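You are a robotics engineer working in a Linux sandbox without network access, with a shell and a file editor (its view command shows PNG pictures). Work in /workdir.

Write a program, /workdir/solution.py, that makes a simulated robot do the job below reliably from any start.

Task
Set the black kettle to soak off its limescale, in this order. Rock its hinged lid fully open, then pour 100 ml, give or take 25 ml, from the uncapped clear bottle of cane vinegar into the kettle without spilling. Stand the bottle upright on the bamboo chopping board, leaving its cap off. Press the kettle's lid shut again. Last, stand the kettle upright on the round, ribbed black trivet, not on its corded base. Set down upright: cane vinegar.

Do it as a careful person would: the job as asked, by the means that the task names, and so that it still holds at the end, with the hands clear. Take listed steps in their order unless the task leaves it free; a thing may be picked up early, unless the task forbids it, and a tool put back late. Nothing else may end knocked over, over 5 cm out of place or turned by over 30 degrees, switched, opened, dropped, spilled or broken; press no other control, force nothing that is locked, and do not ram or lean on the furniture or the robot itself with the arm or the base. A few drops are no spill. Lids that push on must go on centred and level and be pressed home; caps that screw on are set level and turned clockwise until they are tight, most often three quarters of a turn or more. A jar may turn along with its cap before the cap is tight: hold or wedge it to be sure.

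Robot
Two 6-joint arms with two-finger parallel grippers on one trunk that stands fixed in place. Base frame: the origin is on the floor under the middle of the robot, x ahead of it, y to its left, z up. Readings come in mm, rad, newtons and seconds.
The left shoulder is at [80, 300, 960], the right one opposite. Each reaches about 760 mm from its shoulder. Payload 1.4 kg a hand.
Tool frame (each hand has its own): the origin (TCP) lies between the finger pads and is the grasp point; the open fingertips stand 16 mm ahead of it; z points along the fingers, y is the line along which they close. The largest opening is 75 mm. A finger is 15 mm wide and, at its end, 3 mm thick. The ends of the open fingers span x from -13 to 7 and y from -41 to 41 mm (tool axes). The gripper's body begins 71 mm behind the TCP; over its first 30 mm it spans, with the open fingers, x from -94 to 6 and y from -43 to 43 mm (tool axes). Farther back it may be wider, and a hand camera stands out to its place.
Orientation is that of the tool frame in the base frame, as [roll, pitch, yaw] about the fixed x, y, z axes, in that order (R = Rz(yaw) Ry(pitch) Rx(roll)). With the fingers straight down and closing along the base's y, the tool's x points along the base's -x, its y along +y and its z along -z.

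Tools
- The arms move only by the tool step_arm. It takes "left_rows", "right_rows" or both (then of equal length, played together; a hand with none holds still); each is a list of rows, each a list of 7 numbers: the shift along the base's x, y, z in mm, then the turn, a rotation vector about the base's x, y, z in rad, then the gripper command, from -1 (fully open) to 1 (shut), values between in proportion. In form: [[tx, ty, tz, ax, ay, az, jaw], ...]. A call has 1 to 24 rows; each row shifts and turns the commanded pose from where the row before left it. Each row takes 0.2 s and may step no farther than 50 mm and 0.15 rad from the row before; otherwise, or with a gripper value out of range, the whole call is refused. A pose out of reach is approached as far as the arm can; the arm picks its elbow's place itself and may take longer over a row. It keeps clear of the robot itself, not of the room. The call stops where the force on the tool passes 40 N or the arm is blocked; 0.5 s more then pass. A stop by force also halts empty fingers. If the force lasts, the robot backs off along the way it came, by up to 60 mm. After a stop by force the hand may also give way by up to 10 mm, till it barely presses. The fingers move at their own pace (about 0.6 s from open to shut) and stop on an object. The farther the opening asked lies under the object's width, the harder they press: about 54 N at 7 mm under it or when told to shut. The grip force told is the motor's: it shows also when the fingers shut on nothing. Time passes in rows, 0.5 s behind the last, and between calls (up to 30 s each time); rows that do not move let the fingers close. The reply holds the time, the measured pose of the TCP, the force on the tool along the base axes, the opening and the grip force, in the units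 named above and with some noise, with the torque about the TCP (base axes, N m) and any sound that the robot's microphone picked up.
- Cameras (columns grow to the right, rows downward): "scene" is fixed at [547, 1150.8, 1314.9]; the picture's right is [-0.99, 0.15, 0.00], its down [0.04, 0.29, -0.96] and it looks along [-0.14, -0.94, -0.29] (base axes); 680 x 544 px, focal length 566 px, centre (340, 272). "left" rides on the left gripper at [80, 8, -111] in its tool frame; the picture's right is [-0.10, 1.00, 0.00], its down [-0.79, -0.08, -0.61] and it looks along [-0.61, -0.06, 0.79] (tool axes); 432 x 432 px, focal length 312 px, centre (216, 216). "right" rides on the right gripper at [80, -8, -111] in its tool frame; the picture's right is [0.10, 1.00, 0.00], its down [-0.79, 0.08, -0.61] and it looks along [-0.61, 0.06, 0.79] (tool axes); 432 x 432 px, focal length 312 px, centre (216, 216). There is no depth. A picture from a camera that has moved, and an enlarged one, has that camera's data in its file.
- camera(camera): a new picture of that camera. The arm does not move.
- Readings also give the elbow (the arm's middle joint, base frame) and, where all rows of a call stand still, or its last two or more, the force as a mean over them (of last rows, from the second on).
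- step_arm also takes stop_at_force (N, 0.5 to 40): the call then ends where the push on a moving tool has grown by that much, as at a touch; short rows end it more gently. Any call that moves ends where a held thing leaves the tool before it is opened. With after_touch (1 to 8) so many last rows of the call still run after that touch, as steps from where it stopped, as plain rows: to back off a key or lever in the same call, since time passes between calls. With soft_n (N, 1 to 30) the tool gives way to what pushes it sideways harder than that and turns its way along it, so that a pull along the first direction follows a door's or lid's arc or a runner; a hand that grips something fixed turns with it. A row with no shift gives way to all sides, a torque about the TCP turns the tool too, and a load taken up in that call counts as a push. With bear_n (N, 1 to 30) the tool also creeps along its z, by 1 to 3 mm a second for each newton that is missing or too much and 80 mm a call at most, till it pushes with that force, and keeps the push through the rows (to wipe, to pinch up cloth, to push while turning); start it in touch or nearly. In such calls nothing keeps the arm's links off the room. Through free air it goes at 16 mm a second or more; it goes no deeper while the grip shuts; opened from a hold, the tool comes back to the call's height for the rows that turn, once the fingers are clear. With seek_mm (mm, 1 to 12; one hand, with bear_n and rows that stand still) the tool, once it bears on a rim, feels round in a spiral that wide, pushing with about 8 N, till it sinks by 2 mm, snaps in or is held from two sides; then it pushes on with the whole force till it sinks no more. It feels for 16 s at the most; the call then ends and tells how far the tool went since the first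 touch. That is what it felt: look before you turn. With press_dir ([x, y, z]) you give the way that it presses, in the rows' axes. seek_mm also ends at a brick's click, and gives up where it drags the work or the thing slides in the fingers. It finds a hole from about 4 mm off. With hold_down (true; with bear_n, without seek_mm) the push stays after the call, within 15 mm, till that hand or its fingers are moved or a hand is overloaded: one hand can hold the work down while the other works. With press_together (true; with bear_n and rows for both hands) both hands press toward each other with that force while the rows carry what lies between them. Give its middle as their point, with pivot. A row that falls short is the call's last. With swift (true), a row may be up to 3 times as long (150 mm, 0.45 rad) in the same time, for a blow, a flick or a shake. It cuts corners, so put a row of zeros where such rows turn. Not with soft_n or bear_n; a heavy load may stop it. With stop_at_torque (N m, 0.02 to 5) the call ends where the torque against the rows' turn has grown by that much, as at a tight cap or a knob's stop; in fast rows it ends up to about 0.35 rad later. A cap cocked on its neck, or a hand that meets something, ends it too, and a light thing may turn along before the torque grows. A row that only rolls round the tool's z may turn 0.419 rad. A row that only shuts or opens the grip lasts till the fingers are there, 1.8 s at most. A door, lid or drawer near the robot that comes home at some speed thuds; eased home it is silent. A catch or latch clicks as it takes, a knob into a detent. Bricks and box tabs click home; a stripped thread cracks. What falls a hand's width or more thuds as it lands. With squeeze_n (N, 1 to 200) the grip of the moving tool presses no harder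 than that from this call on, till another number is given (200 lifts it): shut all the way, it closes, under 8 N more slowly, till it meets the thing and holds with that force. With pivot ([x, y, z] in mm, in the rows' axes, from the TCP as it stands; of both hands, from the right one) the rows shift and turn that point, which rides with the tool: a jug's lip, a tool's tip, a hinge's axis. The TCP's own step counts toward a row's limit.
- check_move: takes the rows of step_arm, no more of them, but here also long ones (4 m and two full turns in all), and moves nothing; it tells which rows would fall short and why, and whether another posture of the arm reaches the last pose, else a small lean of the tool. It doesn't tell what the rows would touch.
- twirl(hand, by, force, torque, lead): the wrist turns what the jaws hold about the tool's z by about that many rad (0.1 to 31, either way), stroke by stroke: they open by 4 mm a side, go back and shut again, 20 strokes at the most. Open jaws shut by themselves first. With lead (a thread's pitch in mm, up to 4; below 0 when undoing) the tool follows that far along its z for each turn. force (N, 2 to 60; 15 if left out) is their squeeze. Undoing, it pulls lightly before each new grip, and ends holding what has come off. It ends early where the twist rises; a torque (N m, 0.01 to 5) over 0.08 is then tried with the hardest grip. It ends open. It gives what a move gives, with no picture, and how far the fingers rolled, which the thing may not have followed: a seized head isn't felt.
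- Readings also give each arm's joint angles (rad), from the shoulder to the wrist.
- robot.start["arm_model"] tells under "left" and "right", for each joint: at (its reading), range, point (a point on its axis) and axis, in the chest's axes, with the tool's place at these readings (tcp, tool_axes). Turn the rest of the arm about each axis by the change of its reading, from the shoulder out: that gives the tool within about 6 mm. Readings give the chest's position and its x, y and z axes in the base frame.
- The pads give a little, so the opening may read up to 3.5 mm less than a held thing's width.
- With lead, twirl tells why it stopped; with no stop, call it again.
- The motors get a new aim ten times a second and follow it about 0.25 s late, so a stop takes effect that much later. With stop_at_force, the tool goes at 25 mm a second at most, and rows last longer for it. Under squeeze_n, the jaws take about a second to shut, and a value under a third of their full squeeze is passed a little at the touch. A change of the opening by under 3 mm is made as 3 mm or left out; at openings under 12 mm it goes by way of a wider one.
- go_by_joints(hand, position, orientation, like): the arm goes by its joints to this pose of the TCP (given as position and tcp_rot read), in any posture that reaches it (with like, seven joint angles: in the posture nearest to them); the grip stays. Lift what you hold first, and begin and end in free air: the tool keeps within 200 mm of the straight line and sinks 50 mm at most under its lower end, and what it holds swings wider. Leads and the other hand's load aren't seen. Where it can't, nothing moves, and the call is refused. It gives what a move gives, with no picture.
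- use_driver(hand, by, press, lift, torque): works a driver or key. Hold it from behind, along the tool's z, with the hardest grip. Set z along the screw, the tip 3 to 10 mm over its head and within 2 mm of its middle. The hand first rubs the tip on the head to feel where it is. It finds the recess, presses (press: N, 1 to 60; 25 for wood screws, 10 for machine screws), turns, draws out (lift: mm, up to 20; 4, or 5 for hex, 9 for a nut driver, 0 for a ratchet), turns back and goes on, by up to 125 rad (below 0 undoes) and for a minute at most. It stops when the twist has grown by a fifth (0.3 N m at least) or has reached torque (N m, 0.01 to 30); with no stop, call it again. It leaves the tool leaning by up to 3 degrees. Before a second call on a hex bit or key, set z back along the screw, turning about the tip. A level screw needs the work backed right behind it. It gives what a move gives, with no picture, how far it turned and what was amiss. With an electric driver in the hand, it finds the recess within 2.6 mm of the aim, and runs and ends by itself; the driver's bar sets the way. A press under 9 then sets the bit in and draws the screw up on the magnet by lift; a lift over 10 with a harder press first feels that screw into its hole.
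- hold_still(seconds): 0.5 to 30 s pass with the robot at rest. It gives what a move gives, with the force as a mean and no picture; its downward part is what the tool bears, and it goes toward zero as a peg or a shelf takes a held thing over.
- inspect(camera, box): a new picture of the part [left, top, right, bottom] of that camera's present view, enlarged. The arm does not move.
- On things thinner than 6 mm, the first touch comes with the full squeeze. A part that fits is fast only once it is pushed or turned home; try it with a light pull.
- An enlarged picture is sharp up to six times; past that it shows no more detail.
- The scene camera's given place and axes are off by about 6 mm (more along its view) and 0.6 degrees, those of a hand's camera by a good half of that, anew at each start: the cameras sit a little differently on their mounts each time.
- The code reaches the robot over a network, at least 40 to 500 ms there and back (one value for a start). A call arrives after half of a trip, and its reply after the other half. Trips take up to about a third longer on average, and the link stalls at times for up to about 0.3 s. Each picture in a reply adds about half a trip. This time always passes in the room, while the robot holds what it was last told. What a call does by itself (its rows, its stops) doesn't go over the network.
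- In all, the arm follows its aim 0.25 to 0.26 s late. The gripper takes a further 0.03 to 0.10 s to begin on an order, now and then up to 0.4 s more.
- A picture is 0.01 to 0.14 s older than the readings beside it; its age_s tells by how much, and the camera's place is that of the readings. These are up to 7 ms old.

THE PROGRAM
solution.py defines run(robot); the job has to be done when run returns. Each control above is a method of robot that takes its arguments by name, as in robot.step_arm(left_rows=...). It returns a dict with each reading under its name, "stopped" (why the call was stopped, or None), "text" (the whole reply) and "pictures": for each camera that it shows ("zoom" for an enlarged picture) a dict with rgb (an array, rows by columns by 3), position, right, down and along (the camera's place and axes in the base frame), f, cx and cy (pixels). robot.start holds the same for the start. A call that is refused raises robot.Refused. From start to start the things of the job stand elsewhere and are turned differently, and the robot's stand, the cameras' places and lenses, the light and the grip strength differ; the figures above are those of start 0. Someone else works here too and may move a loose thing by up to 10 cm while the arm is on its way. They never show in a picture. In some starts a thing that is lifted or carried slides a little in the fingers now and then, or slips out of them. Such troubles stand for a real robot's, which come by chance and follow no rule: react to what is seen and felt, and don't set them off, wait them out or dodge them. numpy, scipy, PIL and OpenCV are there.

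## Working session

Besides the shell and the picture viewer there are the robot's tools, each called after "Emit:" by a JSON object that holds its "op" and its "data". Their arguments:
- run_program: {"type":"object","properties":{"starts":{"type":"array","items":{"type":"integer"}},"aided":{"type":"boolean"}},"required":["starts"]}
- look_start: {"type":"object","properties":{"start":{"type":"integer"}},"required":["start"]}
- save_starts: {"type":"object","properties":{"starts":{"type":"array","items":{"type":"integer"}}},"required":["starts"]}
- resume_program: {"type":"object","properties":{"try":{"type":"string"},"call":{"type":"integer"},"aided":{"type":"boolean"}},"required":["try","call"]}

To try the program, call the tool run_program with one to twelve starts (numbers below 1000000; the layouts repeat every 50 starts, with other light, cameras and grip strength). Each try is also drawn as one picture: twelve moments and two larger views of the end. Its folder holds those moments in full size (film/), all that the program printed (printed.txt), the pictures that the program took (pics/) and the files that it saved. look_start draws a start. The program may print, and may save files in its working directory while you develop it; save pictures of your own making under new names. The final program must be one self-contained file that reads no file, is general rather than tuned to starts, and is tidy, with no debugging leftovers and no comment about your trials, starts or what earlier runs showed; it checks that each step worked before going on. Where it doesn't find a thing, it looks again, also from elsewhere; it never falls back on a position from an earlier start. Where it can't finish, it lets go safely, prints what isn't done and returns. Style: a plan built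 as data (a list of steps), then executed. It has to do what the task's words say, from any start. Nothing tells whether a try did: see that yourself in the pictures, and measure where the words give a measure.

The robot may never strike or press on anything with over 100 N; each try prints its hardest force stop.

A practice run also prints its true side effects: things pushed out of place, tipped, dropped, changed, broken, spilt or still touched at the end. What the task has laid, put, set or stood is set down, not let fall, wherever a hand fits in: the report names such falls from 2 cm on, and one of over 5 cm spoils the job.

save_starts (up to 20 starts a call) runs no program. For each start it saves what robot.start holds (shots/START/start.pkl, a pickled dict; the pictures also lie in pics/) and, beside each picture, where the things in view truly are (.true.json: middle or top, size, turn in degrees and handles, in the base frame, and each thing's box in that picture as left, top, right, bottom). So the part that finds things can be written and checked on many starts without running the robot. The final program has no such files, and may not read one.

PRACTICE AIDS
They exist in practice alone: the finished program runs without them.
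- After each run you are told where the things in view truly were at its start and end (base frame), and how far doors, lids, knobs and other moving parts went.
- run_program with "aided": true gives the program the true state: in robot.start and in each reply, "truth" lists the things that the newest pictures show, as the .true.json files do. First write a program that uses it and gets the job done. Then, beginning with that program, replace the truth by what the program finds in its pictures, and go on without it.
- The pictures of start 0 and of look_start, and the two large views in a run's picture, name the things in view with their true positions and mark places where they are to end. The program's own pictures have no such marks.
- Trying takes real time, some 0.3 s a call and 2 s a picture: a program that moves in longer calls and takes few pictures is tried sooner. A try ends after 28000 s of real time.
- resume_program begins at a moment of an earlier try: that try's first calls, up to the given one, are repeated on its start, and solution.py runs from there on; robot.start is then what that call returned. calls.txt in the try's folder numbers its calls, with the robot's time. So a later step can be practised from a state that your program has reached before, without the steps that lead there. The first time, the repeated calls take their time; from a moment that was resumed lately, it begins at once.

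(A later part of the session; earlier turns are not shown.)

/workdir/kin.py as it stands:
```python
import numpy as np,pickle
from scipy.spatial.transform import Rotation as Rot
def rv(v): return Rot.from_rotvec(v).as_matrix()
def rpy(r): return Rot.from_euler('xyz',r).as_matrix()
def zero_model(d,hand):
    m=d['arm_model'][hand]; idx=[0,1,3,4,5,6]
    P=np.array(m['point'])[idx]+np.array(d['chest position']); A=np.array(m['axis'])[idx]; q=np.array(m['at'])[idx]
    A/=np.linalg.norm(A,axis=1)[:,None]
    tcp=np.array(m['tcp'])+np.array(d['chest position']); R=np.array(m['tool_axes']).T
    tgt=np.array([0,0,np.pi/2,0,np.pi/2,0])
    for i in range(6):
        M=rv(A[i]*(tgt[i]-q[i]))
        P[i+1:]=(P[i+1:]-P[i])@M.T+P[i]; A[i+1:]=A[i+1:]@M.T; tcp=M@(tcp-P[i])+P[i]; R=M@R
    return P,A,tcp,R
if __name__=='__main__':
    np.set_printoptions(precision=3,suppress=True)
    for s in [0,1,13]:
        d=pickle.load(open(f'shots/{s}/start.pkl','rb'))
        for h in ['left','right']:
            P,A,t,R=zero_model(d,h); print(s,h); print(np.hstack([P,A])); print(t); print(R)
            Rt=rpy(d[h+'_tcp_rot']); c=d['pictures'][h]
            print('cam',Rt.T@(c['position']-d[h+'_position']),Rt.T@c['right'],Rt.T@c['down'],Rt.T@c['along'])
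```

```bash
cd /workdir && cat src/kin.py src/vis.py src/arm.py
```

```text
import contextlib
import copy
import itertools
from dataclasses import dataclass

import cv2
import numpy as np
from scipy.optimize import least_squares
from scipy.spatial.transform import Rotation

X, Y, Z = np.eye(3)
BASE = {"left": np.array([60.0, 300.0, 960.0]), "right": np.array([60.0, -300.0, 960.0])}
UPPER, FORE, FORE_RISE, WRIST, HAND, HAND_OFFSET = 264.0, 245.0, 60.0, 74.0, 166.3, 44.0
LOW = np.array([-2.55, -1.536, 0.035, -1.536, -1.536, -2.059])
HIGH = np.array([2.55, 2.059, 3.054, 1.536, 1.536, 2.059])
TOOL_AT_REST = np.array([[0.0, 0, 1], [0, 1, 0], [-1, 0, 0]])


def turn(vector):
    return cv2.Rodrigues(np.asarray(vector, float))[0]


def rotvec(matrix):
    return Rotation.from_matrix(matrix).as_rotvec()


def unit(v):
    return np.asarray(v, float) / np.linalg.norm(v)


def heading(angle):
    return np.array([np.cos(angle), np.sin(angle), 0.0])


def wrap(angle):
    return (angle + np.pi) % (2 * np.pi) - np.pi


def aim(yaw, pitch, roll=0.0):
    """Tool axes for fingers that point along a heading, pitched down and rolled (degrees)."""
    yaw, pitch, roll = np.radians([yaw, pitch, roll])
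    return turn(Z * yaw) @ turn(Y * pitch) @ turn(X * roll) @ TOOL_AT_REST


def chain(hand, q):
    """Points on the six joint axes, the axes, and the tool's position and axes."""
    r1 = turn(Z * q[0])
    shoulder = BASE[hand] + r1 @ (20 * X)
    r2 = r1 @ turn(Y * q[1])
    elbow = shoulder + r2 @ (UPPER * Z)
    r3 = r2 @ turn(Y * (q[2] - np.pi / 2))
    wrist = elbow + r3 @ (FORE * X + FORE_RISE * Z)
    r4 = r3 @ turn(Y * q[3])
    knuckle = wrist + r4 @ (WRIST * X)
    r5 = r4 @ turn(Z * q[4])
    rot = r5 @ turn(X * q[5]) @ TOOL_AT_REST
    tcp = knuckle + rot @ (HAND_OFFSET * X + HAND * Z)
    points = np.array([BASE[hand], shoulder, elbow, wrist, knuckle, knuckle])
    return points, np.array([Z, r1[:, 1], r1[:, 1], r1[:, 1], r4[:, 2], r5[:, 0]]), tcp, rot


def forward(hand, q):
    return chain(hand, q)[2:]


def inverse(hand, tcp, rot):
    """Joint angles for a tool pose, and the least room that is left to a limit (rad; below 0: out of reach)."""
    knuckle = tcp - rot @ (HAND_OFFSET * X + HAND * Z) - BASE[hand]
    q0 = np.arctan2(knuckle[1], knuckle[0])
    r1 = turn(Z * q0)
    local = r1.T @ rot
    q4 = np.arcsin(np.clip(local[1, 2], -1, 1))
    slope = np.arctan2(-local[2, 2], local[0, 2])
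    out = np.hypot(knuckle[0], knuckle[1]) - 20 - WRIST * np.cos(slope)
    up = knuckle[2] + WRIST * np.sin(slope)
    fore, span = np.hypot(FORE, FORE_RISE), np.hypot(out, up)
    bend = np.arccos(np.clip((span ** 2 - UPPER ** 2 - fore ** 2) / (2 * UPPER * fore), -1, 1))
    q1 = np.arctan2(out, up) - np.arctan2(fore * np.sin(bend), UPPER + fore * np.cos(bend))
    q2 = bend + np.arctan2(FORE_RISE, FORE)
    q3 = wrap(slope - (q1 + q2 - np.pi / 2))
    rest = (turn(Y * slope) @ turn(Z * q4)).T @ local @ TOOL_AT_REST.T
    q = np.array([q0, q1, q2, q3, q4, np.arctan2(rest[2, 1], rest[1, 1])])
    stretch = (UPPER + fore - 6 - span) / 100
    return q, min((q - LOW).min(), (HIGH - q).min(), stretch)


# ---------------------------------------------------------------- pictures and model fitting

def frame(rot=np.eye(3), position=(0, 0, 0)):
    matrix = np.eye(4)
    matrix[:3, :3], matrix[:3, 3] = rot, position
    return matrix


def carry(matrix, points):
    return np.asarray(points) @ matrix[:3, :3].T + matrix[:3, 3]


def nudged(pose, step, about=(0, 0, 0)):
    """A pose shifted by step[:3] and turned by step[3:6] round one of its own points (world axes)."""
    rot, centre = turn(step[3:6]), carry(pose, about)
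    return frame(rot, centre - rot @ centre + step[:3]) @ pose


def ring(radius, height, count=48, centre=(0, 0)):
    a = np.arange(count) * 2 * np.pi / count
    return np.c_[centre[0] + radius * np.cos(a), centre[1] + radius * np.sin(a), np.full(count, height)]


class Picture:
    """A picture with its camera's pose; 'layers' holds the maps that edges and lines are sought in."""

    MIXES = {"grey": (1, 1, 1), "blue": (-5.5, -0.5, 4.5), "glass": (4, -5, 4)}

    def __init__(self, data, pose=None):
        u, _, vt = np.linalg.svd(np.c_[data["right"], data["down"], data["along"]])
        self.rgb, self.pose = data["rgb"], frame(u @ vt, data["position"]) if pose is None else pose
        self.f, self.centre = data["f"], np.array([data["cx"] - 0.5, data["cy"] - 0.5])
        self.seen = np.ones(self.rgb.shape[:2], np.float32)
        light = self.rgb.astype(np.float32) + 14
        light /= light.mean((0, 1))
        self.light = light / cv2.GaussianBlur(light.mean(2), (0, 0), 14)[..., None]
        self.layers = {}

    def layer(self, name, blur):
        if (name, blur) not in self.layers:
            self.layers[name, blur] = cv2.GaussianBlur(self.light @ np.float32(self.MIXES[name]) / 3, (0, 0), blur)
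        return self.layers[name, blur]

    def pixels(self, local):
        return self.centre + self.f * local[..., :2] / np.maximum(local[..., 2:], 5.0)

    def project(self, points):
        return self.pixels(carry(np.linalg.inv(self.pose), points))

    def cover(self, parts):
        """Which pixels convex parts, given in the camera's axes, cover."""
        covered = np.zeros(self.seen.shape, np.uint8)
        for part in parts:
            cv2.fillConvexPoly(covered, cv2.convexHull(self.pixels(part).round().astype(np.int32)), 1)
        return covered > 0

    def hide(self, parts):
        if parts:
            self.seen = self.seen * (1 - cv2.dilate(self.cover(parts).astype(np.uint8), np.ones((9, 9))))


def sample(image, pixels, border=cv2.BORDER_REPLICATE):
    flat = np.ascontiguousarray(pixels, np.float32).reshape(-1, 2)
    padded = np.zeros((len(flat) // 512 + 1, 512, 2), np.float32)
    padded.reshape(-1, 2)[:len(flat)] = flat
    values = cv2.remap(image, padded, None, cv2.INTER_LINEAR, borderMode=border)
    return values.reshape(-1, *image.shape[2:])[:len(flat)].reshape(*pixels.shape[:-1], *image.shape[2:])


def outline(parts, local_of, step):
    """Points on the joint outline of convex parts: (point, a point farther along it, part number).

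    The outside lies to the same side of each pair. local_of takes a part's points to camera axes.
    """
    hulls, found = [], []
    for k, part in enumerate(parts):
        local = local_of(part)
        flat = (1000 * local[:, :2] / np.maximum(local[:, 2:], 5.0)).astype(np.float32)
        order = cv2.convexHull(flat, returnPoints=False)[:, 0]
        hulls.append(flat[order])
        corners = part[np.r_[order, order[0]]]
        run = np.r_[0, np.cumsum(np.linalg.norm(np.diff(corners, axis=0), axis=1))]
        at = np.arange(step[k] / 2, run[-1], step[k])
        pair = [np.stack([np.interp(at + d, run, c, period=run[-1]) for c in corners.T], 1) for d in (0, 1.0, -1.0)]
        found.append(np.c_[pair[0], pair[0] + (pair[1] - pair[2]) / 2, np.full(len(at), k)])
    found = np.vstack(found)
    local = local_of(found[:, :3])
    flat, keep = 1000 * local[:, :2] / np.maximum(local[:, 2:], 5.0), local[:, 2] > 30
    for k, hull in enumerate(hulls):
        side = np.roll(hull, -1, 0) - hull
        side /= np.linalg.norm(side, axis=1, keepdims=True) + 1e-9
        offset = flat[:, None] - hull
        depth = (side[:, 0] * offset[..., 1] - side[:, 1] * offset[..., 0]).min(1)
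        keep &= (found[:, 6] == k) | (depth < -200 / local[:, 2])
    return found[keep, :3], found[keep, 3:6], found[keep, 6].astype(int)


class Marks:
    """Model points to be matched: each is an edge (width 0) or a line of some width (mm) in a layer."""

    def __init__(self, points, onward, layer="grey", width=0.0, contrast=0.5, moving=None, signed=True, weight=1.0):
        self.points, self.onward, self.layer, self.width, self.contrast = points, onward, layer, width, contrast
        self.signed, self.weight = signed, weight
        self.moving = np.zeros(len(points), bool) if moving is None else moving


def evidence(picture, marks, pixels, normals, width, blur):
    """How well each pixel shows the mark: 1 for the expected contrast or more, 0 for none."""
    image = picture.layer(marks.layer, blur)
    if marks.width:
        out = normals * (0.5 * width + 1.2 * blur + 0.4)
        middle = sample(image, pixels)
        rise = np.minimum(middle - sample(image, pixels + out), middle - sample(image, pixels - out))
    else:
        out = normals * (1.2 * blur)
        rise = sample(image, pixels + out) - sample(image, pixels - out)
    return (rise if marks.signed else np.abs(rise)) / marks.contrast


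def placed(picture, marks, to_camera):
    """Pixels, normals and pixels per mm of marks; to_camera holds the fixed and the moving part's transform."""
    both = np.stack([marks.points, marks.onward])
    local = np.where(marks.moving[:, None], carry(to_camera[1], both), carry(to_camera[0], both))
    here, there = picture.pixels(local)
    along = there - here
    along /= np.linalg.norm(along, axis=1, keepdims=True) + 1e-9
    return here, np.c_[along[:, 1], -along[:, 0]], picture.f / np.maximum(local[0, :, 2], 5.0)


def fit(sightings, start, spread, reaches=(6, 4, 2.5, 1.5, 1.5)):
    """Least-squares fit of parameters to pictures, with a Gaussian prior round zero.

    A sighting is (picture, marks_of, pose_of): pose_of(x) gives the thing's transforms to the camera, and
    marks_of(transforms) its marks. Returns the parameters and the share of marks matched in each picture.
    In each round the marks are sought within the next of the reaches (mm).
    """
    x, spread = np.array(start, float), np.asarray(spread, float)
    for reach in reaches:
        matches, shares = [], []
        for picture, marks_of, pose_of in sightings:
            to_camera, hits, tried = pose_of(x), 0, 0
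            for marks in marks_of(to_camera):
                if not len(marks.points):
                    continue
                pixels, normals, scale = placed(picture, marks, to_camera)
                span = max(2.0, reach * np.median(scale))
                shifts = np.linspace(-span, span, 2 * int(np.ceil(span * 2)) + 1)
                probes = pixels[:, None] + shifts[:, None] * normals[:, None]
                seen = sample(picture.seen, probes, cv2.BORDER_CONSTANT) > 0.99
                score = seen * evidence(picture, marks, probes, normals[:, None],
                                        (marks.width * scale)[:, None, None], 0.9)
                peak = np.zeros_like(score)
                peak[:, 1:-1] = (score[:, 1:-1] >= score[:, :-2]) & (score[:, 1:-1] > score[:, 2:]) & seen[:, 2:] & seen[:, :-2]
                best = np.argmax(peak * np.tanh(np.maximum(score, 0)) * (1 - 0.5 * (shifts / span) ** 2), 1)
                best, rows = np.clip(best, 1, len(shifts) - 2), np.arange(len(best))
                a, b, c = (score[rows, best + d] for d in (-1, 0, 1))
                offset = shifts[best] + (shifts[1] - shifts[0]) * np.clip(0.5 * (a - c) / (a - 2 * b + c - 1e-9), -1, 1)
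                weight = peak[rows, best] * np.clip(b, 0, 1) * (b > 0.25)
                tried += seen[:, len(shifts) // 2].sum()
                hits += ((weight > 0) & (np.abs(offset) < np.maximum(1.2, 1.3 * scale))).sum()
                matches.append((picture, marks, pose_of, pixels + offset[:, None] * normals, normals, weight,
                                span, np.hypot(0.6, 0.6 * scale)))
            shares.append(hits / max(tried, 25))

        def misses(x):
            poses = {id(m[2]): None for m in matches}
            for m in matches:
                if poses[id(m[2])] is None:
                    poses[id(m[2])] = m[2](x)
            return np.concatenate([((placed(m[0], m[1], poses[id(m[2])])[0] - m[3]) * m[4]).sum(1) for m in matches])

        if not matches:
            return x, [0.0] * len(sightings)
        weight, noise = np.concatenate([m[5] for m in matches]), np.concatenate([m[7] for m in matches])
        span = np.concatenate([np.full(len(m[5]), m[6]) for m in matches])
        miss = misses(x)
        slopes = np.stack([(misses(x + 0.01 * d) - miss) * 100 for d in np.diag(spread)], 1)
        step = np.zeros(len(x))
        for width in (1.0, 0.6, 0.4, 0.3):
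            w = weight / noise ** 2 / (1 + ((miss + slopes @ step) / np.maximum(width * span, 0.6)) ** 2) ** 2
            normal = slopes.T @ (slopes * w[:, None]) + np.eye(len(x))
            step = -np.linalg.solve(normal, slopes.T @ (w * miss) + x / spread)
        x = x + step * spread
    return x, shares


def scan(picture, all_marks, to_camera, changes, blur):
    """The mean evidence for a thing's marks under each of many rigid changes, given in the camera's axes."""
    scores = []
    for marks in (marks for marks in all_marks if len(marks.points)):
        _, normals, scale = placed(picture, marks, to_camera)
        local = np.where(marks.moving[:, None], carry(to_camera[1], marks.points), carry(to_camera[0], marks.points))
        parts = []
        for part in np.array_split(changes.astype(np.float32), len(changes) // 2000 + 1):
            pixels = picture.pixels(local.astype(np.float32) @ part[:, :3, :3].transpose(0, 2, 1) + part[:, None, :3, 3])
            seen = sample(picture.seen, pixels, cv2.BORDER_CONSTANT)
            found = np.tanh(evidence(picture, marks, pixels, normals, (marks.width * scale)[:, None], blur))
            parts.append((seen * np.maximum(found, -0.3)).mean(1) / (0.5 + 0.5 * seen.mean(1)))
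        scores.append(np.concatenate(parts))
    return np.average(scores, 0, [marks.weight for marks in all_marks if len(marks.points)])


# ---------------------------------------------------------------- moving an arm

STIFFNESS = np.array([80.0, 80.0, 80.0, 10.0, 10.0, 10.0])
SAFE_LOW = np.maximum(LOW + 0.01, [-9, -9, 0.42, -9, -9, -9])
SAFE_HIGH = HIGH - 0.01
FINGER_BALLS = np.array([[-3, 2, 8, 9], [-5, 4, -10, 11], [-14, 6, -35, 16], [-25, 6, -58, 20]], float)
HAND_BALLS = np.array([[-20, 24, -88, 27], [-20, -24, -88, 27], [-68, 24, -88, 27], [-68, -24, -88, 27],
                       [-44, 0, -135, 38], [-44, 0, -170, 42], [40, 0, -115, 18], [80, 0, -116, 28]], float)


class Trouble(Exception):
    """A step did not go as planned."""


class Link:
    """The robot's controls, with the newest readings kept at hand."""

    def __init__(self, robot):
        self.robot, self.start, self.state = robot, robot.start, robot.start

    def call(self, control, **arguments):
        try:
            reply = getattr(self.robot, control)(**arguments)
        except self.robot.Refused as refusal:
            raise Trouble(f"{control} was refused: {refusal}") from refusal
        if "left_position" in reply:
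            self.state = reply
        return reply


@dataclass
class Load:
    """A thing in the fingers: the tool's pose where it was taken, its own pose in the tool frame, the fingers' gap."""

    thing: object
    home: np.ndarray
    seat: np.ndarray
    gap: float


def pose_of_joints(hand, q):
    return frame(*forward(hand, q)[::-1])


def joints_of_pose(hand, pose):
    return inverse(hand, pose[:3, 3], pose[:3, :3])[0]


def between(a, b, share):
    rot = turn(share * rotvec(b[:3, :3] @ a[:3, :3].T)) @ a[:3, :3]
    return frame(rot, a[:3, 3] + share * (b[:3, 3] - a[:3, 3]))


def apart(a, b):
    return np.linalg.norm(b[:3, 3] - a[:3, 3]), np.linalg.norm(rotvec(b[:3, :3] @ a[:3, :3].T))


def shifted(pose, shift):
    return frame(position=shift) @ pose


def drawn_back(pose, distance, rise=0.0):
    return shifted(pose, rise * Z - distance * unit(pose[:3, 2] * (1, 1, 0)))


def sag(hand, q, weight, centre):
    """How far each joint gives under a weight (N) that hangs at a point of the tool frame."""
    points, axes, tcp, rot = chain(hand, q)
    torque = (np.cross(tcp + rot @ centre - points, -weight * Z) * axes).sum(1) / 1000
    return torque / STIFFNESS


def counter_post(height):
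    """The counter and what lies on it up to some height, as one very wide post."""
    return [[10300.0, 0.0, COUNTER + height, 10000.0]]


def clearance(hand, q, posts, fingers=True):
    """The distance between the arm and each of some upright posts (x, y, top, radius)."""
    points, _, tcp, rot = chain(hand, q)
    balls = HAND_BALLS
    if fingers:
        side = FINGER_BALLS + (0, 37.5, 0, 0)
        balls = np.vstack([balls, side, side * (1, -1, 1, 1)])
    forearm = [points[3] + share * (points[2] - points[3]) for share in (0, 0.3, 0.6, 1)]
    centres, radii = np.vstack([tcp + balls[:, :3] @ rot.T, forearm]), np.r_[balls[:, 3], [42] * 4]
    aside = np.linalg.norm(centres[:, None, :2] - posts[:, :2], axis=2) - posts[:, 3]
    above = centres[:, 2:] - posts[:, 2]
    distance = np.hypot(np.maximum(aside, 0), np.maximum(above, 0)) + np.minimum(np.maximum(aside, above), 0)
    return (distance - radii[:, None]).min(0)


class Arm:
    """One arm. Poses are true ones: 'offsets' is what the camera has shown the joints' readings to be off by."""

    def __init__(self, link, hand):
        self.link, self.hand = link, hand
        self.offsets, self.trim = np.zeros(6), np.zeros(6)
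        self.load, self.weight, self.centre, self.way_out = None, 0.0, np.zeros(3), None
        self.jaw, self.order = -1.0, self.read()
        self.goal = self.pose()

    def reading(self, name):
        return self.link.state[f"{self.hand}_{name}"]

    def read(self):
        return frame(Rotation.from_euler("xyz", self.reading("tcp_rot")).as_matrix(), self.reading("position"))

    def joints(self):
        return joints_of_pose(self.hand, self.read())

    def pose(self, change=0.0):
        return pose_of_joints(self.hand, self.joints() + self.offsets + change)

    def correct(self, change):
        self.goal = pose_of_joints(self.hand, joints_of_pose(self.hand, self.goal) + change)
        self.offsets = self.offsets + change

    def radial(self, point):
        return np.degrees(np.arctan2(*(point - BASE[self.hand])[1::-1]))

    def order_for(self, pose, share=1.0):
        q = joints_of_pose(self.hand, pose) - self.offsets
        return q + self.trim - sag(self.hand, q, share * self.weight, self.centre)

    def room(self, pose):
        """How far the joints stay from their limits at a pose (rad); below 0 it is out of reach."""
        q = joints_of_pose(self.hand, pose)
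        if np.linalg.norm(forward(self.hand, q)[0] - pose[:3, 3]) > 0.5:
            return -1.0
        return min((q - self.offsets - SAFE_LOW).min(), (SAFE_HIGH - q + self.offsets).min())

    def clear(self, pose, posts, fingers=True):
        return clearance(self.hand, joints_of_pose(self.hand, pose), posts, fingers).min()

    def send(self, orders, step=40.0, swing=0.12, **options):
        """Run through joint orders in rows of at most so many mm and rad."""
        poses = [self.order]
        for q in orders:
            start, end = poses[-1], pose_of_joints(self.hand, np.clip(q, SAFE_LOW, SAFE_HIGH))
            length, angle = apart(start, end)
            count = max(1, int(np.ceil(max(length / step, angle / swing))))
            poses += [between(start, end, (k + 1) / count) for k in range(count)]
        rows = [[*(b - a)[:3, 3].tolist(), *rotvec(b[:3, :3] @ a[:3, :3].T).tolist(), self.jaw]
                for a, b in zip(poses, poses[1:])]
        for first in range(0, len(rows), 24):
            reply = self.link.call("step_arm", **{f"{self.hand}_rows": rows[first:first + 24]}, **options)
            self.order = poses[min(first + 24, len(rows))]
            if reply["stopped"] or "out of reach" in reply["text"]:
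                self.order, self.goal, self.trim = self.read(), self.pose(), np.zeros(6)
                raise Trouble(f"the {self.hand} arm stopped: {reply['stopped'] or 'out of reach'}")

    def line(self, poses, step=40.0, swing=0.12):
        """Poses along straight lines from the present goal through the given ones."""
        path = [self.goal]
        for end in poses:
            length, angle = apart(path[-1], end)
            count = max(1, int(np.ceil(max(length / step, angle / swing))))
            path += [between(path[-1], end, (k + 1) / count) for k in range(count)]
        return path[1:]

    def follow(self, poses, step=30.0, swing=0.1, **options):
        path = self.line(poses, step, swing)
        self.goal = path[-1]
        self.send([self.order_for(pose) for pose in path], min(49.0, 2 * step), min(0.148, 2 * swing), **options)

    def travel(self, pose, posts):
        """Go by the joints, on the shortest of a few routes that keeps clear of the posts."""
        def steps(stops):
            return [a + (b - a) * (k + 1) / count for a, b in zip(stops, stops[1:])
                    for count in [int(np.abs(b - a).max() / 0.08) + 1] for k in range(count)]

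        def detours(q):
            stops = [q - (0, 0.2, 0, 0, 0, 0), q - (0, 0.45, 0, 0, 0, 0), np.r_[q[0], -0.45, 1.3, 1.4, 0, 0]]
            ahead = [(chain(self.hand, stop)[0][-1] - BASE[self.hand]) @ heading(stop[0]) for stop in stops]
            return [[]] + [[stop] for stop, wrist in zip(stops, ahead) if wrist > 30]

        start, end = joints_of_pose(self.hand, self.goal), joints_of_pose(self.hand, pose)
        routes = sorted((steps([start, *a, *b, end]) for a in detours(start) for b in detours(end)), key=len)
        first, last = (clearance(self.hand, q, posts) - 6 for q in (start, end))

        def spare(route):
            gain = 2.0 * np.arange(len(route))[:, None]
            wanted = np.minimum(np.minimum(first + gain, last + gain[::-1]), 35)
            return (np.array([clearance(self.hand, q, posts) for q in route]) - wanted).min()

        route = next((route for route in routes if spare(route) >= 0), None) or max(routes, key=spare)
        self.link.note("route", self, route, spare(route), posts)
        self.goal, self.trim = pose, np.zeros(6)
        self.send([q - self.offsets for q in route], 49.0, 0.148)

    def settle(self, within=1.5, tries=3):
        """Take up what the soft joints are short of the goal."""
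        for _ in range(tries):
            length, angle = apart(self.pose(), self.goal)
            if length < within and angle < within / 120:
                break
            self.trim = self.trim + 0.9 * (joints_of_pose(self.hand, self.goal) - self.offsets - self.joints())
            self.send([self.order_for(self.goal)], 12.0, 0.05)

    def anchor(self, order):
        """Give the arm a joint order as an absolute pose, so that no error is left over from earlier rows."""
        pose = pose_of_joints(self.hand, order)
        self.link.call("go_by_joints", hand=self.hand, position=pose[:3, 3].tolist(),
                       orientation=Rotation.from_matrix(pose[:3, :3]).as_euler("xyz").tolist(),
                       like=list(self.reading("joint angles")))
        self.order = pose

    def grip(self, jaw, **options):
        self.jaw = float(jaw)
        self.link.call("step_arm", **{f"{self.hand}_rows": [[0.0] * 6 + [self.jaw]]}, **options)
        return self.reading("finger_gap")
```

```bash
cd /workdir && cat src/things.py src/eyes.py
```

```text
# ---------------------------------------------------------------- the things of the job

COUNTER = 900.0
HINGE, KNOB, LID_OPEN = np.array([58.0, 0, 199]), np.array([-16.0, 0, 222]), np.radians(82)
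HANDLE = np.array([[55, 0, 178], [96, 0, 182.3], [111.3, 0, 176], [120.6, 0, 162], [122.6, 0, 139],
                   [127, 0, 70], [121.4, 0, 55], [109.6, 0, 46], [70, 0, 35]])
SWITCH = heading(np.radians(-61.5))
RIM, LIP, LEDGE = 196.0, 203.0, 18.0
RIB_PITCH = 20.4


def lid_frame(angle):
    return nudged(np.eye(4), np.r_[0, 0, 0, 0, angle, 0], HINGE)


def turned_part(*profile, count=48, centre=(0, 0)):
    return np.vstack([ring(radius, height, count, centre) for radius, height in profile])


class Thing:
    """Something that stands upright. Its origin is the middle of its foot; 'pose' is where it was last seen,
    and 'doubt' (mm) is 0 once a hand has looked at it there. A sighting has its pose in the camera's axes, 'view'."""

    name, radius, middle, size, grain = "", 0.0, 0.0, 0.0, 0.0
    body, cover, has_front, least_share = [], [], False, 0.45

    def __init__(self):
        self.pose, self.lid, self.doubt = None, 0.0, 0.0
        self.view, self.share = None, 0.0

    def at(self, pose, lid=0.0):
        other = copy.copy(self)
        other.pose, other.lid = pose, lid
        return other

    def place(self):
        return self.pose[:3, 3]

    def centre(self):
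        return carry(self.pose, self.middle * Z)

    def stand(self, level):
        self.pose = frame(turn(self.yaw() * Z), (*self.pose[:2, 3], level))

    def yaw(self):
        return np.arctan2(self.pose[1, 0], self.pose[0, 0])

    def moved(self, x):
        return nudged(self.pose, np.r_[x[0], x[1], 0, 0, 0, x[2]])

    def seen_from(self, camera, x=np.zeros(4)):
        fixed = np.linalg.inv(camera) @ self.moved(x)
        return fixed, fixed @ lid_frame(self.lid + x[3])

    def parts(self, fixed, moving):
        return [carry(fixed, part) for part in self.body] + [carry(moving, part) for part in self.cover]

    def corners(self):
        return turned_part((self.radius, 0), (self.radius, 1.8 * self.middle), count=4)

    def genuine(self, picture):
        return True

    def posts(self):
        """Upright cylinders that enclose the thing: x, y, top, radius."""
        own = np.array(self.own_posts(), float)
        return np.c_[carry(self.pose, own[:, :3]), own[:, 3]]


class Kettle(Thing):
    """Its x axis points to the handle, where the lid's hinge is too."""

    name, radius, middle, size, grain, has_front = "kettle", 70.0, 135.0, 190.0, 6.0, True

    def __init__(self):
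        super().__init__()
        k = np.arange(160) + 0.5
        height, a = 1 - k / 80, k * np.pi * (3 - 5 ** 0.5)
        ball = 11.2 * np.c_[np.sqrt(1 - height ** 2) * np.cos(a), np.sqrt(1 - height ** 2) * np.sin(a), height]
        pot = turned_part((76, 0), (78.4, 2.5), (78.6, 14), (73.9, 65), (69.4, 105), (58.6, 195), count=64)
        spout = np.array([[-82.3, 2, 195], [-82.3, -2, 195], [-53, 27, 195], [-53, -27, 195], [-63, 0, 161],
                          [-56, 22, 170], [-56, -22, 170]])
        lever = np.array([SWITCH * r + np.cross(Z, SWITCH) * s + Z * z
                          for r in (97, 122) for s in (-11, 11) for z in (19.5, 25.5)])
        dome = turned_part((58.6, 197.5), (58.6, 200.8), (50, 204.4), (23, 208.4), (8, 210.3))
        dome[:, 0] = np.maximum(dome[:, 0], -38)
        cap = turned_part((7, 217), (11.5, 219), (12.5, 222), (11.4, 224.8), (7, 226.7), count=24, centre=KNOB[:2])
        stem = turned_part((5.1, 207), (5.1, 219), count=16, centre=KNOB[:2])
        self.body = [pot, spout, lever] + [np.vstack([a + ball, b + ball]) for a, b in zip(HANDLE, HANDLE[1:])]
        self.cover = [dome, cap, stem]

    def marks(self, to_camera):
        swing = np.linalg.inv(to_camera[0]) @ to_camera[1]
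        steps = [5.0, 3.5, 3.0] + [5.0] * (len(self.body) - 3) + [4.0, 2.0, 2.0]
        points, onward, part = outline(self.parts(np.eye(4), swing), lambda p: carry(to_camera[0], p), steps)
        moving, back = part >= len(self.body), np.linalg.inv(swing)
        points[moving], onward[moving] = carry(back, points[moving]), carry(back, onward[moving])
        return [Marks(points, onward, moving=moving)]

    def round_marks(self, to_camera):
        points, onward, _ = outline([self.body[0]], lambda p: carry(to_camera[0], p), [7.0])
        return [Marks(points, onward)]

    def own_posts(self):
        lid = carry(lid_frame(self.lid), np.vstack([ring(46, 204, 10), [[0, 0, 205]]]))
        return [[0, 0, 200, 62], [0, 0, 150, 69], [0, 0, 80, 78], [-68, 0, 196, 15], [75, 0, 192, 12],
                [98, 0, 193, 12], [118, 0, 178, 13], [126, 0, 135, 12], [*(110 * SWITCH[:2]), 27, 17],
                [*carry(lid_frame(self.lid), KNOB + 5 * Z), 12], *[[*(p + 13 * np.sin(self.lid) * Z), 13] for p in lid]]


class Bottle(Thing):
    """Clear glass: known by the tint of its outline, the label's blue stripes and the white ring on its neck."""

    name, radius, middle, size, grain, least_share = "bottle", 25.0, 100.0, 135.0, 3.0, 0.36

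    def __init__(self):
        super().__init__()
        self.body = [turned_part((26, 0), (29, 4), (29, 116), (27.2, 126), (22.9, 140), (13.7, 166)),
                     turned_part((13.1, 160), (13.1, LIP))]

    def marks(self, to_camera):
        points, onward, _ = outline(self.body, lambda p: carry(to_camera[0], p), [3.5, 3.5])
        label = (points[:, 2] > 25) & (points[:, 2] < 105)
        glass = ~label & (np.abs(points[:, 2] - 183) > 5)
        found = [Marks(points[glass], onward[glass], "glass", contrast=0.14),
                 Marks(points[label][::2], onward[label][::2], contrast=0.35, signed=False, weight=0.4)]
        eye = np.linalg.inv(to_camera[0])[:3, 3]
        for radius, height, layer, width, contrast, arcs in ((29.2, 98.8, "blue", 3.4, 0.45, (0, np.pi)),
                                                             (29.2, 31.4, "blue", 3.4, 0.45, (0,)),
                                                             (15.8, 183.0, "grey", 2.5, 0.3, (0,))):
            a = np.concatenate([arc + np.linspace(-1.15, 1.15, 17) for arc in arcs]) + np.arctan2(eye[1], eye[0])
            arc, ahead = (np.c_[radius * np.cos(b), radius * np.sin(b), np.full(len(a), height)] for b in (a, a + 0.03))
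            found.append(Marks(arc, ahead, layer, width, contrast, weight=len(arcs) * 0.8))
        return found

    round_marks = marks

    def own_posts(self):
        return [[0, 0, 135, 29], [0, 0, 160, 23], [0, 0, LIP, 16]]


class Trivet(Thing):
    """A dark ring, told from the kettle's corded base by its ribs."""

    name, radius, middle, size, grain = "trivet", 90.0, 12.0, 130.0, 5.0

    def marks(self, to_camera):
        hoop = turned_part((87.5, 10), (90, 12), (90, 16), (87.5, LEDGE), count=64)
        points, onward, _ = outline([hoop], lambda p: carry(to_camera[0], p), [5.0])
        return [Marks(points, onward, contrast=0.4)]

    round_marks = marks

    def genuine(self, picture):
        grid = np.mgrid[-64:65:2, -64:65:2].reshape(2, -1).T.astype(float)
        grid = grid[np.hypot(*grid.T) < 64]
        grey = sample(picture.layer("grey", 0.6), picture.pixels(carry(self.view, np.c_[grid, np.full(len(grid), 15.0)])))
        phases = np.array([heading(a)[:2] for a in np.arange(0, np.pi, 0.02)]) @ grid.T * 2 * np.pi / RIB_PITCH
        waves = [np.exp(1j * k * phases) @ (grey - grey.mean()) / len(grid) for k in (1, 2, 3, 4)]
        return np.linalg.norm(waves, axis=0).max() > 0.25 * grey.std()

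    def landing(self):
        """Where to stand a thing on it: a little behind its middle, as a foot may hang over the counter's edge."""
        return self.place() + 18 * X + LEDGE * Z

    def own_posts(self):
        return [[0, 0, LEDGE, 90]]


# ---------------------------------------------------------------- looking

WORK_AREA = ((320, 840), (-480, 330))
BOARD_SIZE = (460, 372)
STEADY, SHAKY = 0.003, 0.04
FINGER = np.array([[-50.6, 39.9, -35.2], [-18.5, 37.9, 1.7], [-5.6, 37.8, 15.8], [6.2, 38.2, 16.6],
                   [4.8, 41.0, 14.2], [5.0, 45.4, -11.3], [5.8, 57.4, -41.7]])

# The joints' readings are off in ways that turn the hand more than they shift it, and by some play besides.
OFFSET_MODES = np.radians([[0, 1.9, -2.4, 2.4, 0, 0], [-0.9, 0, 0, 0, 1.7, 0], [0, 0, 0, 0, 0, 2.5]])
JOINT_PLAY = np.radians([0.3, 0.3, 0.4, 0.6, 0.6, 0.5])


def peaks(scores, places, spacing, count):
    """The numbers of the highest scores whose places lie some way apart, the best first."""
    scores, found = scores.copy(), []
    for _ in range(count):
        found.append(np.argmax(scores))
        scores[np.linalg.norm(places - places[found[-1]], axis=1) < spacing] = -np.inf
    return found


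def search(picture, thing):
    """A thing at its likeliest places within the work area, the best first."""
    (x0, x1), (y0, y1) = WORK_AREA
    places = np.mgrid[x0:x1:thing.grain, y0:y1:thing.grain].reshape(2, -1).T
    facing = np.arctan2(*(picture.pose[:2, 3] - places).T[::-1])
    poses = np.tile(np.eye(4), (len(places), 1, 1))
    poses[:, :3, :3] = Rotation.from_rotvec(np.outer(facing, Z)).as_matrix()
    poses[:, :2, 3], poses[:, 2, 3] = places, COUNTER
    to_camera = np.linalg.inv(picture.pose) @ poses
    model = to_camera[np.argmin(np.linalg.norm(places - places.mean(0), axis=1))]
    changes = to_camera @ np.linalg.inv(model)
    scores = scan(picture, thing.round_marks((model, model)), (model, model), changes, 0.4 * thing.grain)
    return [thing.at(poses[peak]) for peak in peaks(scores, places, 60.0, 5)]


def slid(picture, thing, marks_of, slack, depth):
    """The thing where a picture bears out its marks best: within slack (mm) sideways and depth along the view."""
    span, sight = np.arange(-slack, slack + 1, 0.7 * thing.grain), unit(thing.centre() - picture.pose[:3, 3])
    shifts = np.array([(u, v, 0) + w * sight for u in span for v in span for w in np.arange(-depth, depth + 1, 20)])
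    changes, here = np.tile(np.eye(4), (len(shifts), 1, 1)), thing.seen_from(picture.pose)
    changes[:, :3, 3] = shifts @ picture.pose[:3, :3]
    best = shifts[np.argmax(scan(picture, marks_of(here), here, changes, 0.7 * thing.grain))]
    return thing.at(shifted(thing.pose, best), thing.lid)


def turnings(picture, kettle):
    """The kettle turned as it is, and in those ways in which it and its lid cover the most dark and least light."""
    grey = cv2.GaussianBlur(picture.rgb.mean(2).astype(np.float32), (0, 0), 1) + 10
    own = np.median(sample(grey, picture.project(kettle.place() + np.mgrid[-40:41:8, -40:41:8, 20:181:16].T)))
    dark = picture.seen * np.clip(4 * np.log(1.6 * own / grey), -1, 1)
    ways = list(itertools.product((0.0, LID_OPEN), np.radians(range(0, 360, 5))))
    guesses = [kettle.at(kettle.moved((0, 0, yaw)), lid) for lid, yaw in ways]
    scores = np.array([dark[picture.cover(guess.parts(*guess.seen_from(picture.pose)))].sum() for guess in guesses])
    tops = peaks(scores, np.array([heading(yaw) + lid * Z for lid, yaw in ways]), 0.33, 8)
    return [guesses[k] for k in (0, len(ways) // 2, *tops) if scores[k] > scores.max() - 0.12 * abs(scores.max())]


def locate(picture, thing, slack, depth, wobble):
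    """A sighting of the thing near its pose, or None. Wobble (rad) is the doubt about how the camera points."""
    thing = slid(picture, thing, thing.marks, slack, depth)

    def posed(x):
        return thing.at(nudged(thing.pose, x, thing.middle * Z), thing.lid + x[6])

    spread = np.r_[30, 30, 0.5 + 0.3 * depth, wobble, wobble, np.array([0.25, 0.02]) * thing.has_front + 1e-4]
    x, (share,) = fit([(picture, thing.marks, lambda x: posed(x).seen_from(picture.pose))], np.zeros(7), spread,
                      (8, 5, 3, 2, 1.5))
    found = posed(x)
    found.share, found.picture, found.view = share, picture, found.seen_from(picture.pose)[0]
    return found if share >= Thing.least_share else None


def recognise(guesses, close_up, wobble, depth=60.0):
    """A sighting from the first of some guesses at a thing's place that a close picture bears out, or None."""
    for guess in guesses:
        picture = close_up(guess)
        guess = slid(picture, guess, guess.round_marks, 30.0, depth)
        rivals = turnings(picture, guess) if guess.has_front else [guess]
        found = [locate(picture, rival, 15.0, depth, wobble) for rival in rivals]
        found = [rival for rival in found if rival and rival.genuine(picture)]
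        if found:
            return max(found, key=lambda r: (r.share - 0.4) * len(r.marks(r.seen_from(picture.pose))[0].points))
    return None


def free_spot(picture, near):
    """A place on the chopping board with bare wood all round it, or None."""
    level, cell = COUNTER + LEDGE, 4.0
    colours = cv2.GaussianBlur(np.log(picture.rgb.astype(np.float32) + 8), (0, 0), 1)
    pixels = picture.project(np.mgrid[400:800:10, -400:200:10, level:level + 1].reshape(3, -1).T)
    plain = sample(colours, pixels)[sample(picture.seen, pixels, cv2.BORDER_CONSTANT) > 0.99]
    red, green, blue = (colours - np.median(plain[plain[:, 1] >= np.median(plain[:, 1])], 0)).transpose(2, 0, 1)
    wood = picture.seen * ((red - blue > 0.09) & (red - green > 0.03) & (red > -0.5))
    u, v = np.mgrid[-520:520:cell, -520:520:cell]
    sizes = [tuple(int((side + rim) / cell) | 1 for side in BOARD_SIZE) for rim in (-48, 0, 48)]

    def board_at(yaw):
        places = u[..., None] * heading(yaw) + v[..., None] * heading(yaw + np.pi / 2) + (580, 380, level)
        bare = sample(wood, picture.project(places), cv2.BORDER_CONSTANT)
        core, whole, wider = (cv2.boxFilter(bare, -1, size, normalize=False, borderType=cv2.BORDER_CONSTANT)
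                              for size in sizes)
        scores = (2 * whole - core - wider) / (np.prod(sizes[1]) - np.prod(sizes[0]))
        middle = np.unravel_index(np.argmax(scores), scores.shape)
        inside = (abs(v - v[middle]) < BOARD_SIZE[0] / 2 - 20) & (abs(u - u[middle]) < BOARD_SIZE[1] / 2 - 20)
        return scores[middle], places, ((bare > 0.5) & inside).astype(np.uint8)

    score, places, bare = max(map(board_at, np.arange(0, np.pi, np.pi / 60)), key=lambda board: board[0])
    room = cell * cv2.distanceTransform(cv2.medianBlur(bare, 7), cv2.DIST_L2, 5)
    best = np.unravel_index(np.argmax(np.minimum(room, 70) - 0.12 * np.linalg.norm(places - near, axis=2)), room.shape)
    return places[best] if score > 0.12 and room[best] > 36 else None


class SceneCamera:
    """The fixed camera: it finds things anywhere on the counter, to a centimetre or two."""

    def __init__(self, link):
        self.link = link
        self.whole = Picture(link.start["pictures"]["scene"])
        self.given = self.whole.pose

    def take(self):
        return Picture(self.link.call("camera", camera="scene")["pictures"]["scene"], self.whole.pose)

    def zoom(self, points):
        pixels, size = self.whole.project(points), np.array(self.whole.rgb.shape[1::-1])
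        low = np.clip(pixels.min(0), 0, size - 20)
        box = [int(v) for v in (*low, *np.clip(pixels.max(0), low + 20, size))]
        return Picture(self.link.call("inspect", camera="scene", box=box)["pictures"]["zoom"], self.whole.pose)

    def close_up(self, thing):
        corners = np.array([(s, 0, t) for s in (-1, 1) for t in (-1, 1)]) * thing.size
        return self.zoom(thing.centre() + corners)

    def find(self, thing):
        """The best sighting of a thing, where it was or anywhere else; None if there is none."""
        found = [] if thing.pose is None else [recognise([thing], self.close_up, STEADY, 20.0)]
        if not any(sighting and sighting.share > 0.62 for sighting in found):
            area = [(x, y, z) for x in WORK_AREA[0] for y in WORK_AREA[1] for z in (COUNTER, COUNTER + 260)]
            found.append(recognise(search(self.zoom(area), thing), self.close_up, STEADY))
        return max(found, key=lambda sighting: sighting.share if sighting else 0)

    def confirm(self, thing, others, depth):
        """A sighting of a thing near its pose, or None. What the other things cover is left out."""
        picture = self.close_up(thing)
        picture.hide([part for other in others for part in other.parts(*other.seen_from(picture.pose))])
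        return locate(picture, thing, 30.0, depth, STEADY)

    def shift_since(self, sighting, others):
        """How far a thing has moved since a sighting (mm)."""
        before = sighting.at(self.whole.pose @ sighting.view, sighting.lid)
        found = self.confirm(before, others, 0.0)
        self.link.note("unmoved", found, before)
        return np.linalg.norm(found.place() - before.place()) if found else np.inf

    def calibrate(self, found):
        """Things of known size show how the camera truly points."""
        spread = np.concatenate([[4, 4, 4, 0.007, 0.007, 0.007]] + [[40, 40, 0.1]] * len(found))

        def misses(x):
            camera = np.linalg.inv(nudged(self.given, x[:6]))
            views = [(thing, camera @ thing.moved(x[6 + 3 * k:])) for k, thing in enumerate(found)]
            off = [self.whole.pixels(carry(view, thing.corners())) - self.whole.pixels(carry(thing.view, thing.corners()))
                   for thing, view in views]
            return np.r_[np.ravel(off) / 0.3, x / spread]

        x = least_squares(misses, 0 * spread, x_scale=spread).x
        self.whole.pose = nudged(self.given, x[:6])
        for k, thing in enumerate(found):
            thing.pose = thing.moved(x[6 + 3 * k:])


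class HandCamera:
    """The camera on a gripper: it shows where a thing is from the fingers, and how the hand truly points."""

    def __init__(self, link, arm):
        self.link, self.arm, self.doubt = link, arm, 1.0
        side = 1 if arm.hand == "left" else -1
        right, along = unit([-0.0975 * side, 0.9952, 0]), np.array([-0.6093, -0.0597 * side, 0.7907])
        along = unit(along - right * (along @ right))
        self.mount = frame(np.c_[right, np.cross(along, right), along], [80.3, 8 * side, -110.8])

    def shoot(self):
        return self.link.call("camera", camera=self.arm.hand)["pictures"][self.arm.hand]

    def calibrate(self):
        """The open fingers' outlines, at the start and now, show how the camera sits on its mount."""
        run = np.r_[0, np.cumsum(np.linalg.norm(np.diff(FINGER, axis=0), axis=1))]
        at = np.arange(0.5, run[-1] - 1, 1.5)
        a, b = (np.stack([np.interp(at + d, run, c) for c in FINGER.T], 1) for d in (0, 0.5))
        marks = Marks(np.vstack([a, a * (1, -1, 1)]), np.vstack([b, (2 * a - b) * (1, -1, 1)]))
        sightings = [(Picture(shot), lambda _: [marks], lambda x: [np.linalg.inv(nudged(self.mount, x))] * 2)
                     for shot in (self.link.start["pictures"][self.arm.hand], self.shoot())]
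        x, shares = fit(sightings, np.zeros(6), [2.5, 2.5, 2.5, 0.004, 0.004, 0.004], (7, 5, 3, 2, 1.5, 1))
        if max(shares) > 0.5:
            self.mount = nudged(self.mount, x)

    def take(self):
        """A picture in which the gripper counts as unseen."""
        picture = Picture(self.shoot(), self.arm.pose() @ self.mount)
        finger = np.vstack([FINGER, [[6, 66, -60], [-60, 66, -70], [-60, 40, -45]]])
        finger = finger + Y * (self.arm.reading("finger_gap") - 75) / 2
        body = [[8, -90, -64], [8, 90, -64], [-90, 90, -80], [-90, -90, -80]]
        picture.hide([carry(np.linalg.inv(self.mount), part) for part in (finger, finger * (1, -1, 1), body)])
        return picture

    def find_front(self, thing):
        """Correct which way a thing and its lid are turned, however far off that is."""
        found = recognise([thing], lambda _: self.take(), SHAKY)
        self.link.note("front", found and np.degrees([wrap(found.yaw() - thing.yaw()), found.lid, found.share / 57.3]))
        if found:
            thing.pose, thing.lid = frame(turn(found.yaw() * Z), thing.place()), found.lid

    def look(self, thing, slack, twist=0.1, swing=0.03):
        """Correct a thing's pose and the arm's offsets from a picture.
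        Slack (mm), twist and swing (rad) are the doubts about the thing's place, yaw and lid."""
        arm, picture = self.arm, self.take()
        modes = np.linalg.cholesky(self.doubt ** 2 * OFFSET_MODES.T @ OFFSET_MODES + np.diag(JOINT_PLAY ** 2))
        here = thing.seen_from(picture.pose)
        middle = carry(here[0], thing.middle * Z)
        span = np.linspace(-1, 1, 29) * (0.03 + 0.08 * self.doubt + 2 * slack / middle[2])
        steps = np.array([(*(1.3 * slack * depth * unit(middle)), u, v, 0.05 * self.doubt * roll)
                          for u in span for v in span for roll in (-1, 0, 1) for depth in (-1, 0, 1)])
        changes = np.tile(np.eye(4), (len(steps), 1, 1))
        changes[:, :3, :3], changes[:, :3, 3] = Rotation.from_rotvec(steps[:, 3:]).as_matrix(), steps[:, :3]
        scores = scan(picture, thing.marks(here), here, changes, 2.0)
        spread = np.r_[np.ones(6), slack, slack, np.array([twist, swing]) * thing.has_front + 1e-4]

        def to_camera(x):
            return thing.seen_from(arm.pose(modes @ x[:6]) @ self.mount, x[6:])

        def fit_from(peak, yaw):
            def misses(x):
                off = carry(to_camera(x)[0], thing.corners()) - carry(changes[peak] @ here[0], thing.corners())
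                return np.r_[(off / (1.4, 1.4, 8)).ravel(), x / spread]

            start = least_squares(misses, np.zeros(10), x_scale=spread, max_nfev=8).x + yaw * np.eye(10)[8]
            return fit([(picture, thing.marks, to_camera)], start, spread, (7, 6, 4, 3, 2, 1.5, 1.2))

        best, *others = peaks(scores, steps[:, 3:5], 0.025, 9)
        fits = [fit_from(best, yaw) for yaw in (0, 2 * twist, -2 * twist)[:3 if thing.has_front and twist > 0.1 else 1]]
        if fits[0][1][0] < 0.66:
            fits += [fit_from(peak, 0) for peak in others]
        x, (share,) = max(fits, key=lambda outcome: outcome[1][0] - 0.004 * np.sum((outcome[0] / spread) ** 2))
        self.link.note("look", picture, to_camera(x), thing, x, spread, share)
        if share < thing.least_share or np.abs(x / spread).max() > 5:
            raise Trouble(f"the {thing.name} is not where it was last seen")
        arm.correct(modes @ x[:6])
        thing.pose, thing.lid, thing.doubt = thing.moved(x[6:]), thing.lid + x[9], 0.0
        self.doubt = 0.3

    def look_at_load(self):
        """Correct the pose that the held thing has in the fingers."""
        load, picture = self.arm.load, self.take()

        def seat_of(x):
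            return frame(turn(x[3:]), x[:3]) @ load.seat

        def to_camera(x):
            return [np.linalg.inv(self.mount) @ seat_of(x)] * 2

        here = to_camera(np.zeros(6))
        guesses = np.array([(u, 0, v + 0.2 * u, 0, a, 0) for u in range(-12, 61, 2) for v in range(-8, 9, 2)
                            for a in (-0.08, -0.04, 0, 0.04, 0.08)])
        changes = np.array([to_camera(guess)[0] for guess in guesses]) @ np.linalg.inv(here[0])
        best = guesses[np.argmax(scan(picture, load.thing.marks(here), here, changes, 2.0))]
        x, (share,) = fit([(picture, load.thing.marks, to_camera)], best, [25, 1, 6, 0.01, 0.04, 0.01], (4, 3, 2, 1.5))
        self.link.note("seat", picture, to_camera(x), load.thing, x, share)
        if share < load.thing.least_share:
            raise Trouble(f"the {load.thing.name} does not sit in the fingers as it should")
        load.seat = seat_of(x * (1, 0, 1, 0, 1, 0))
```

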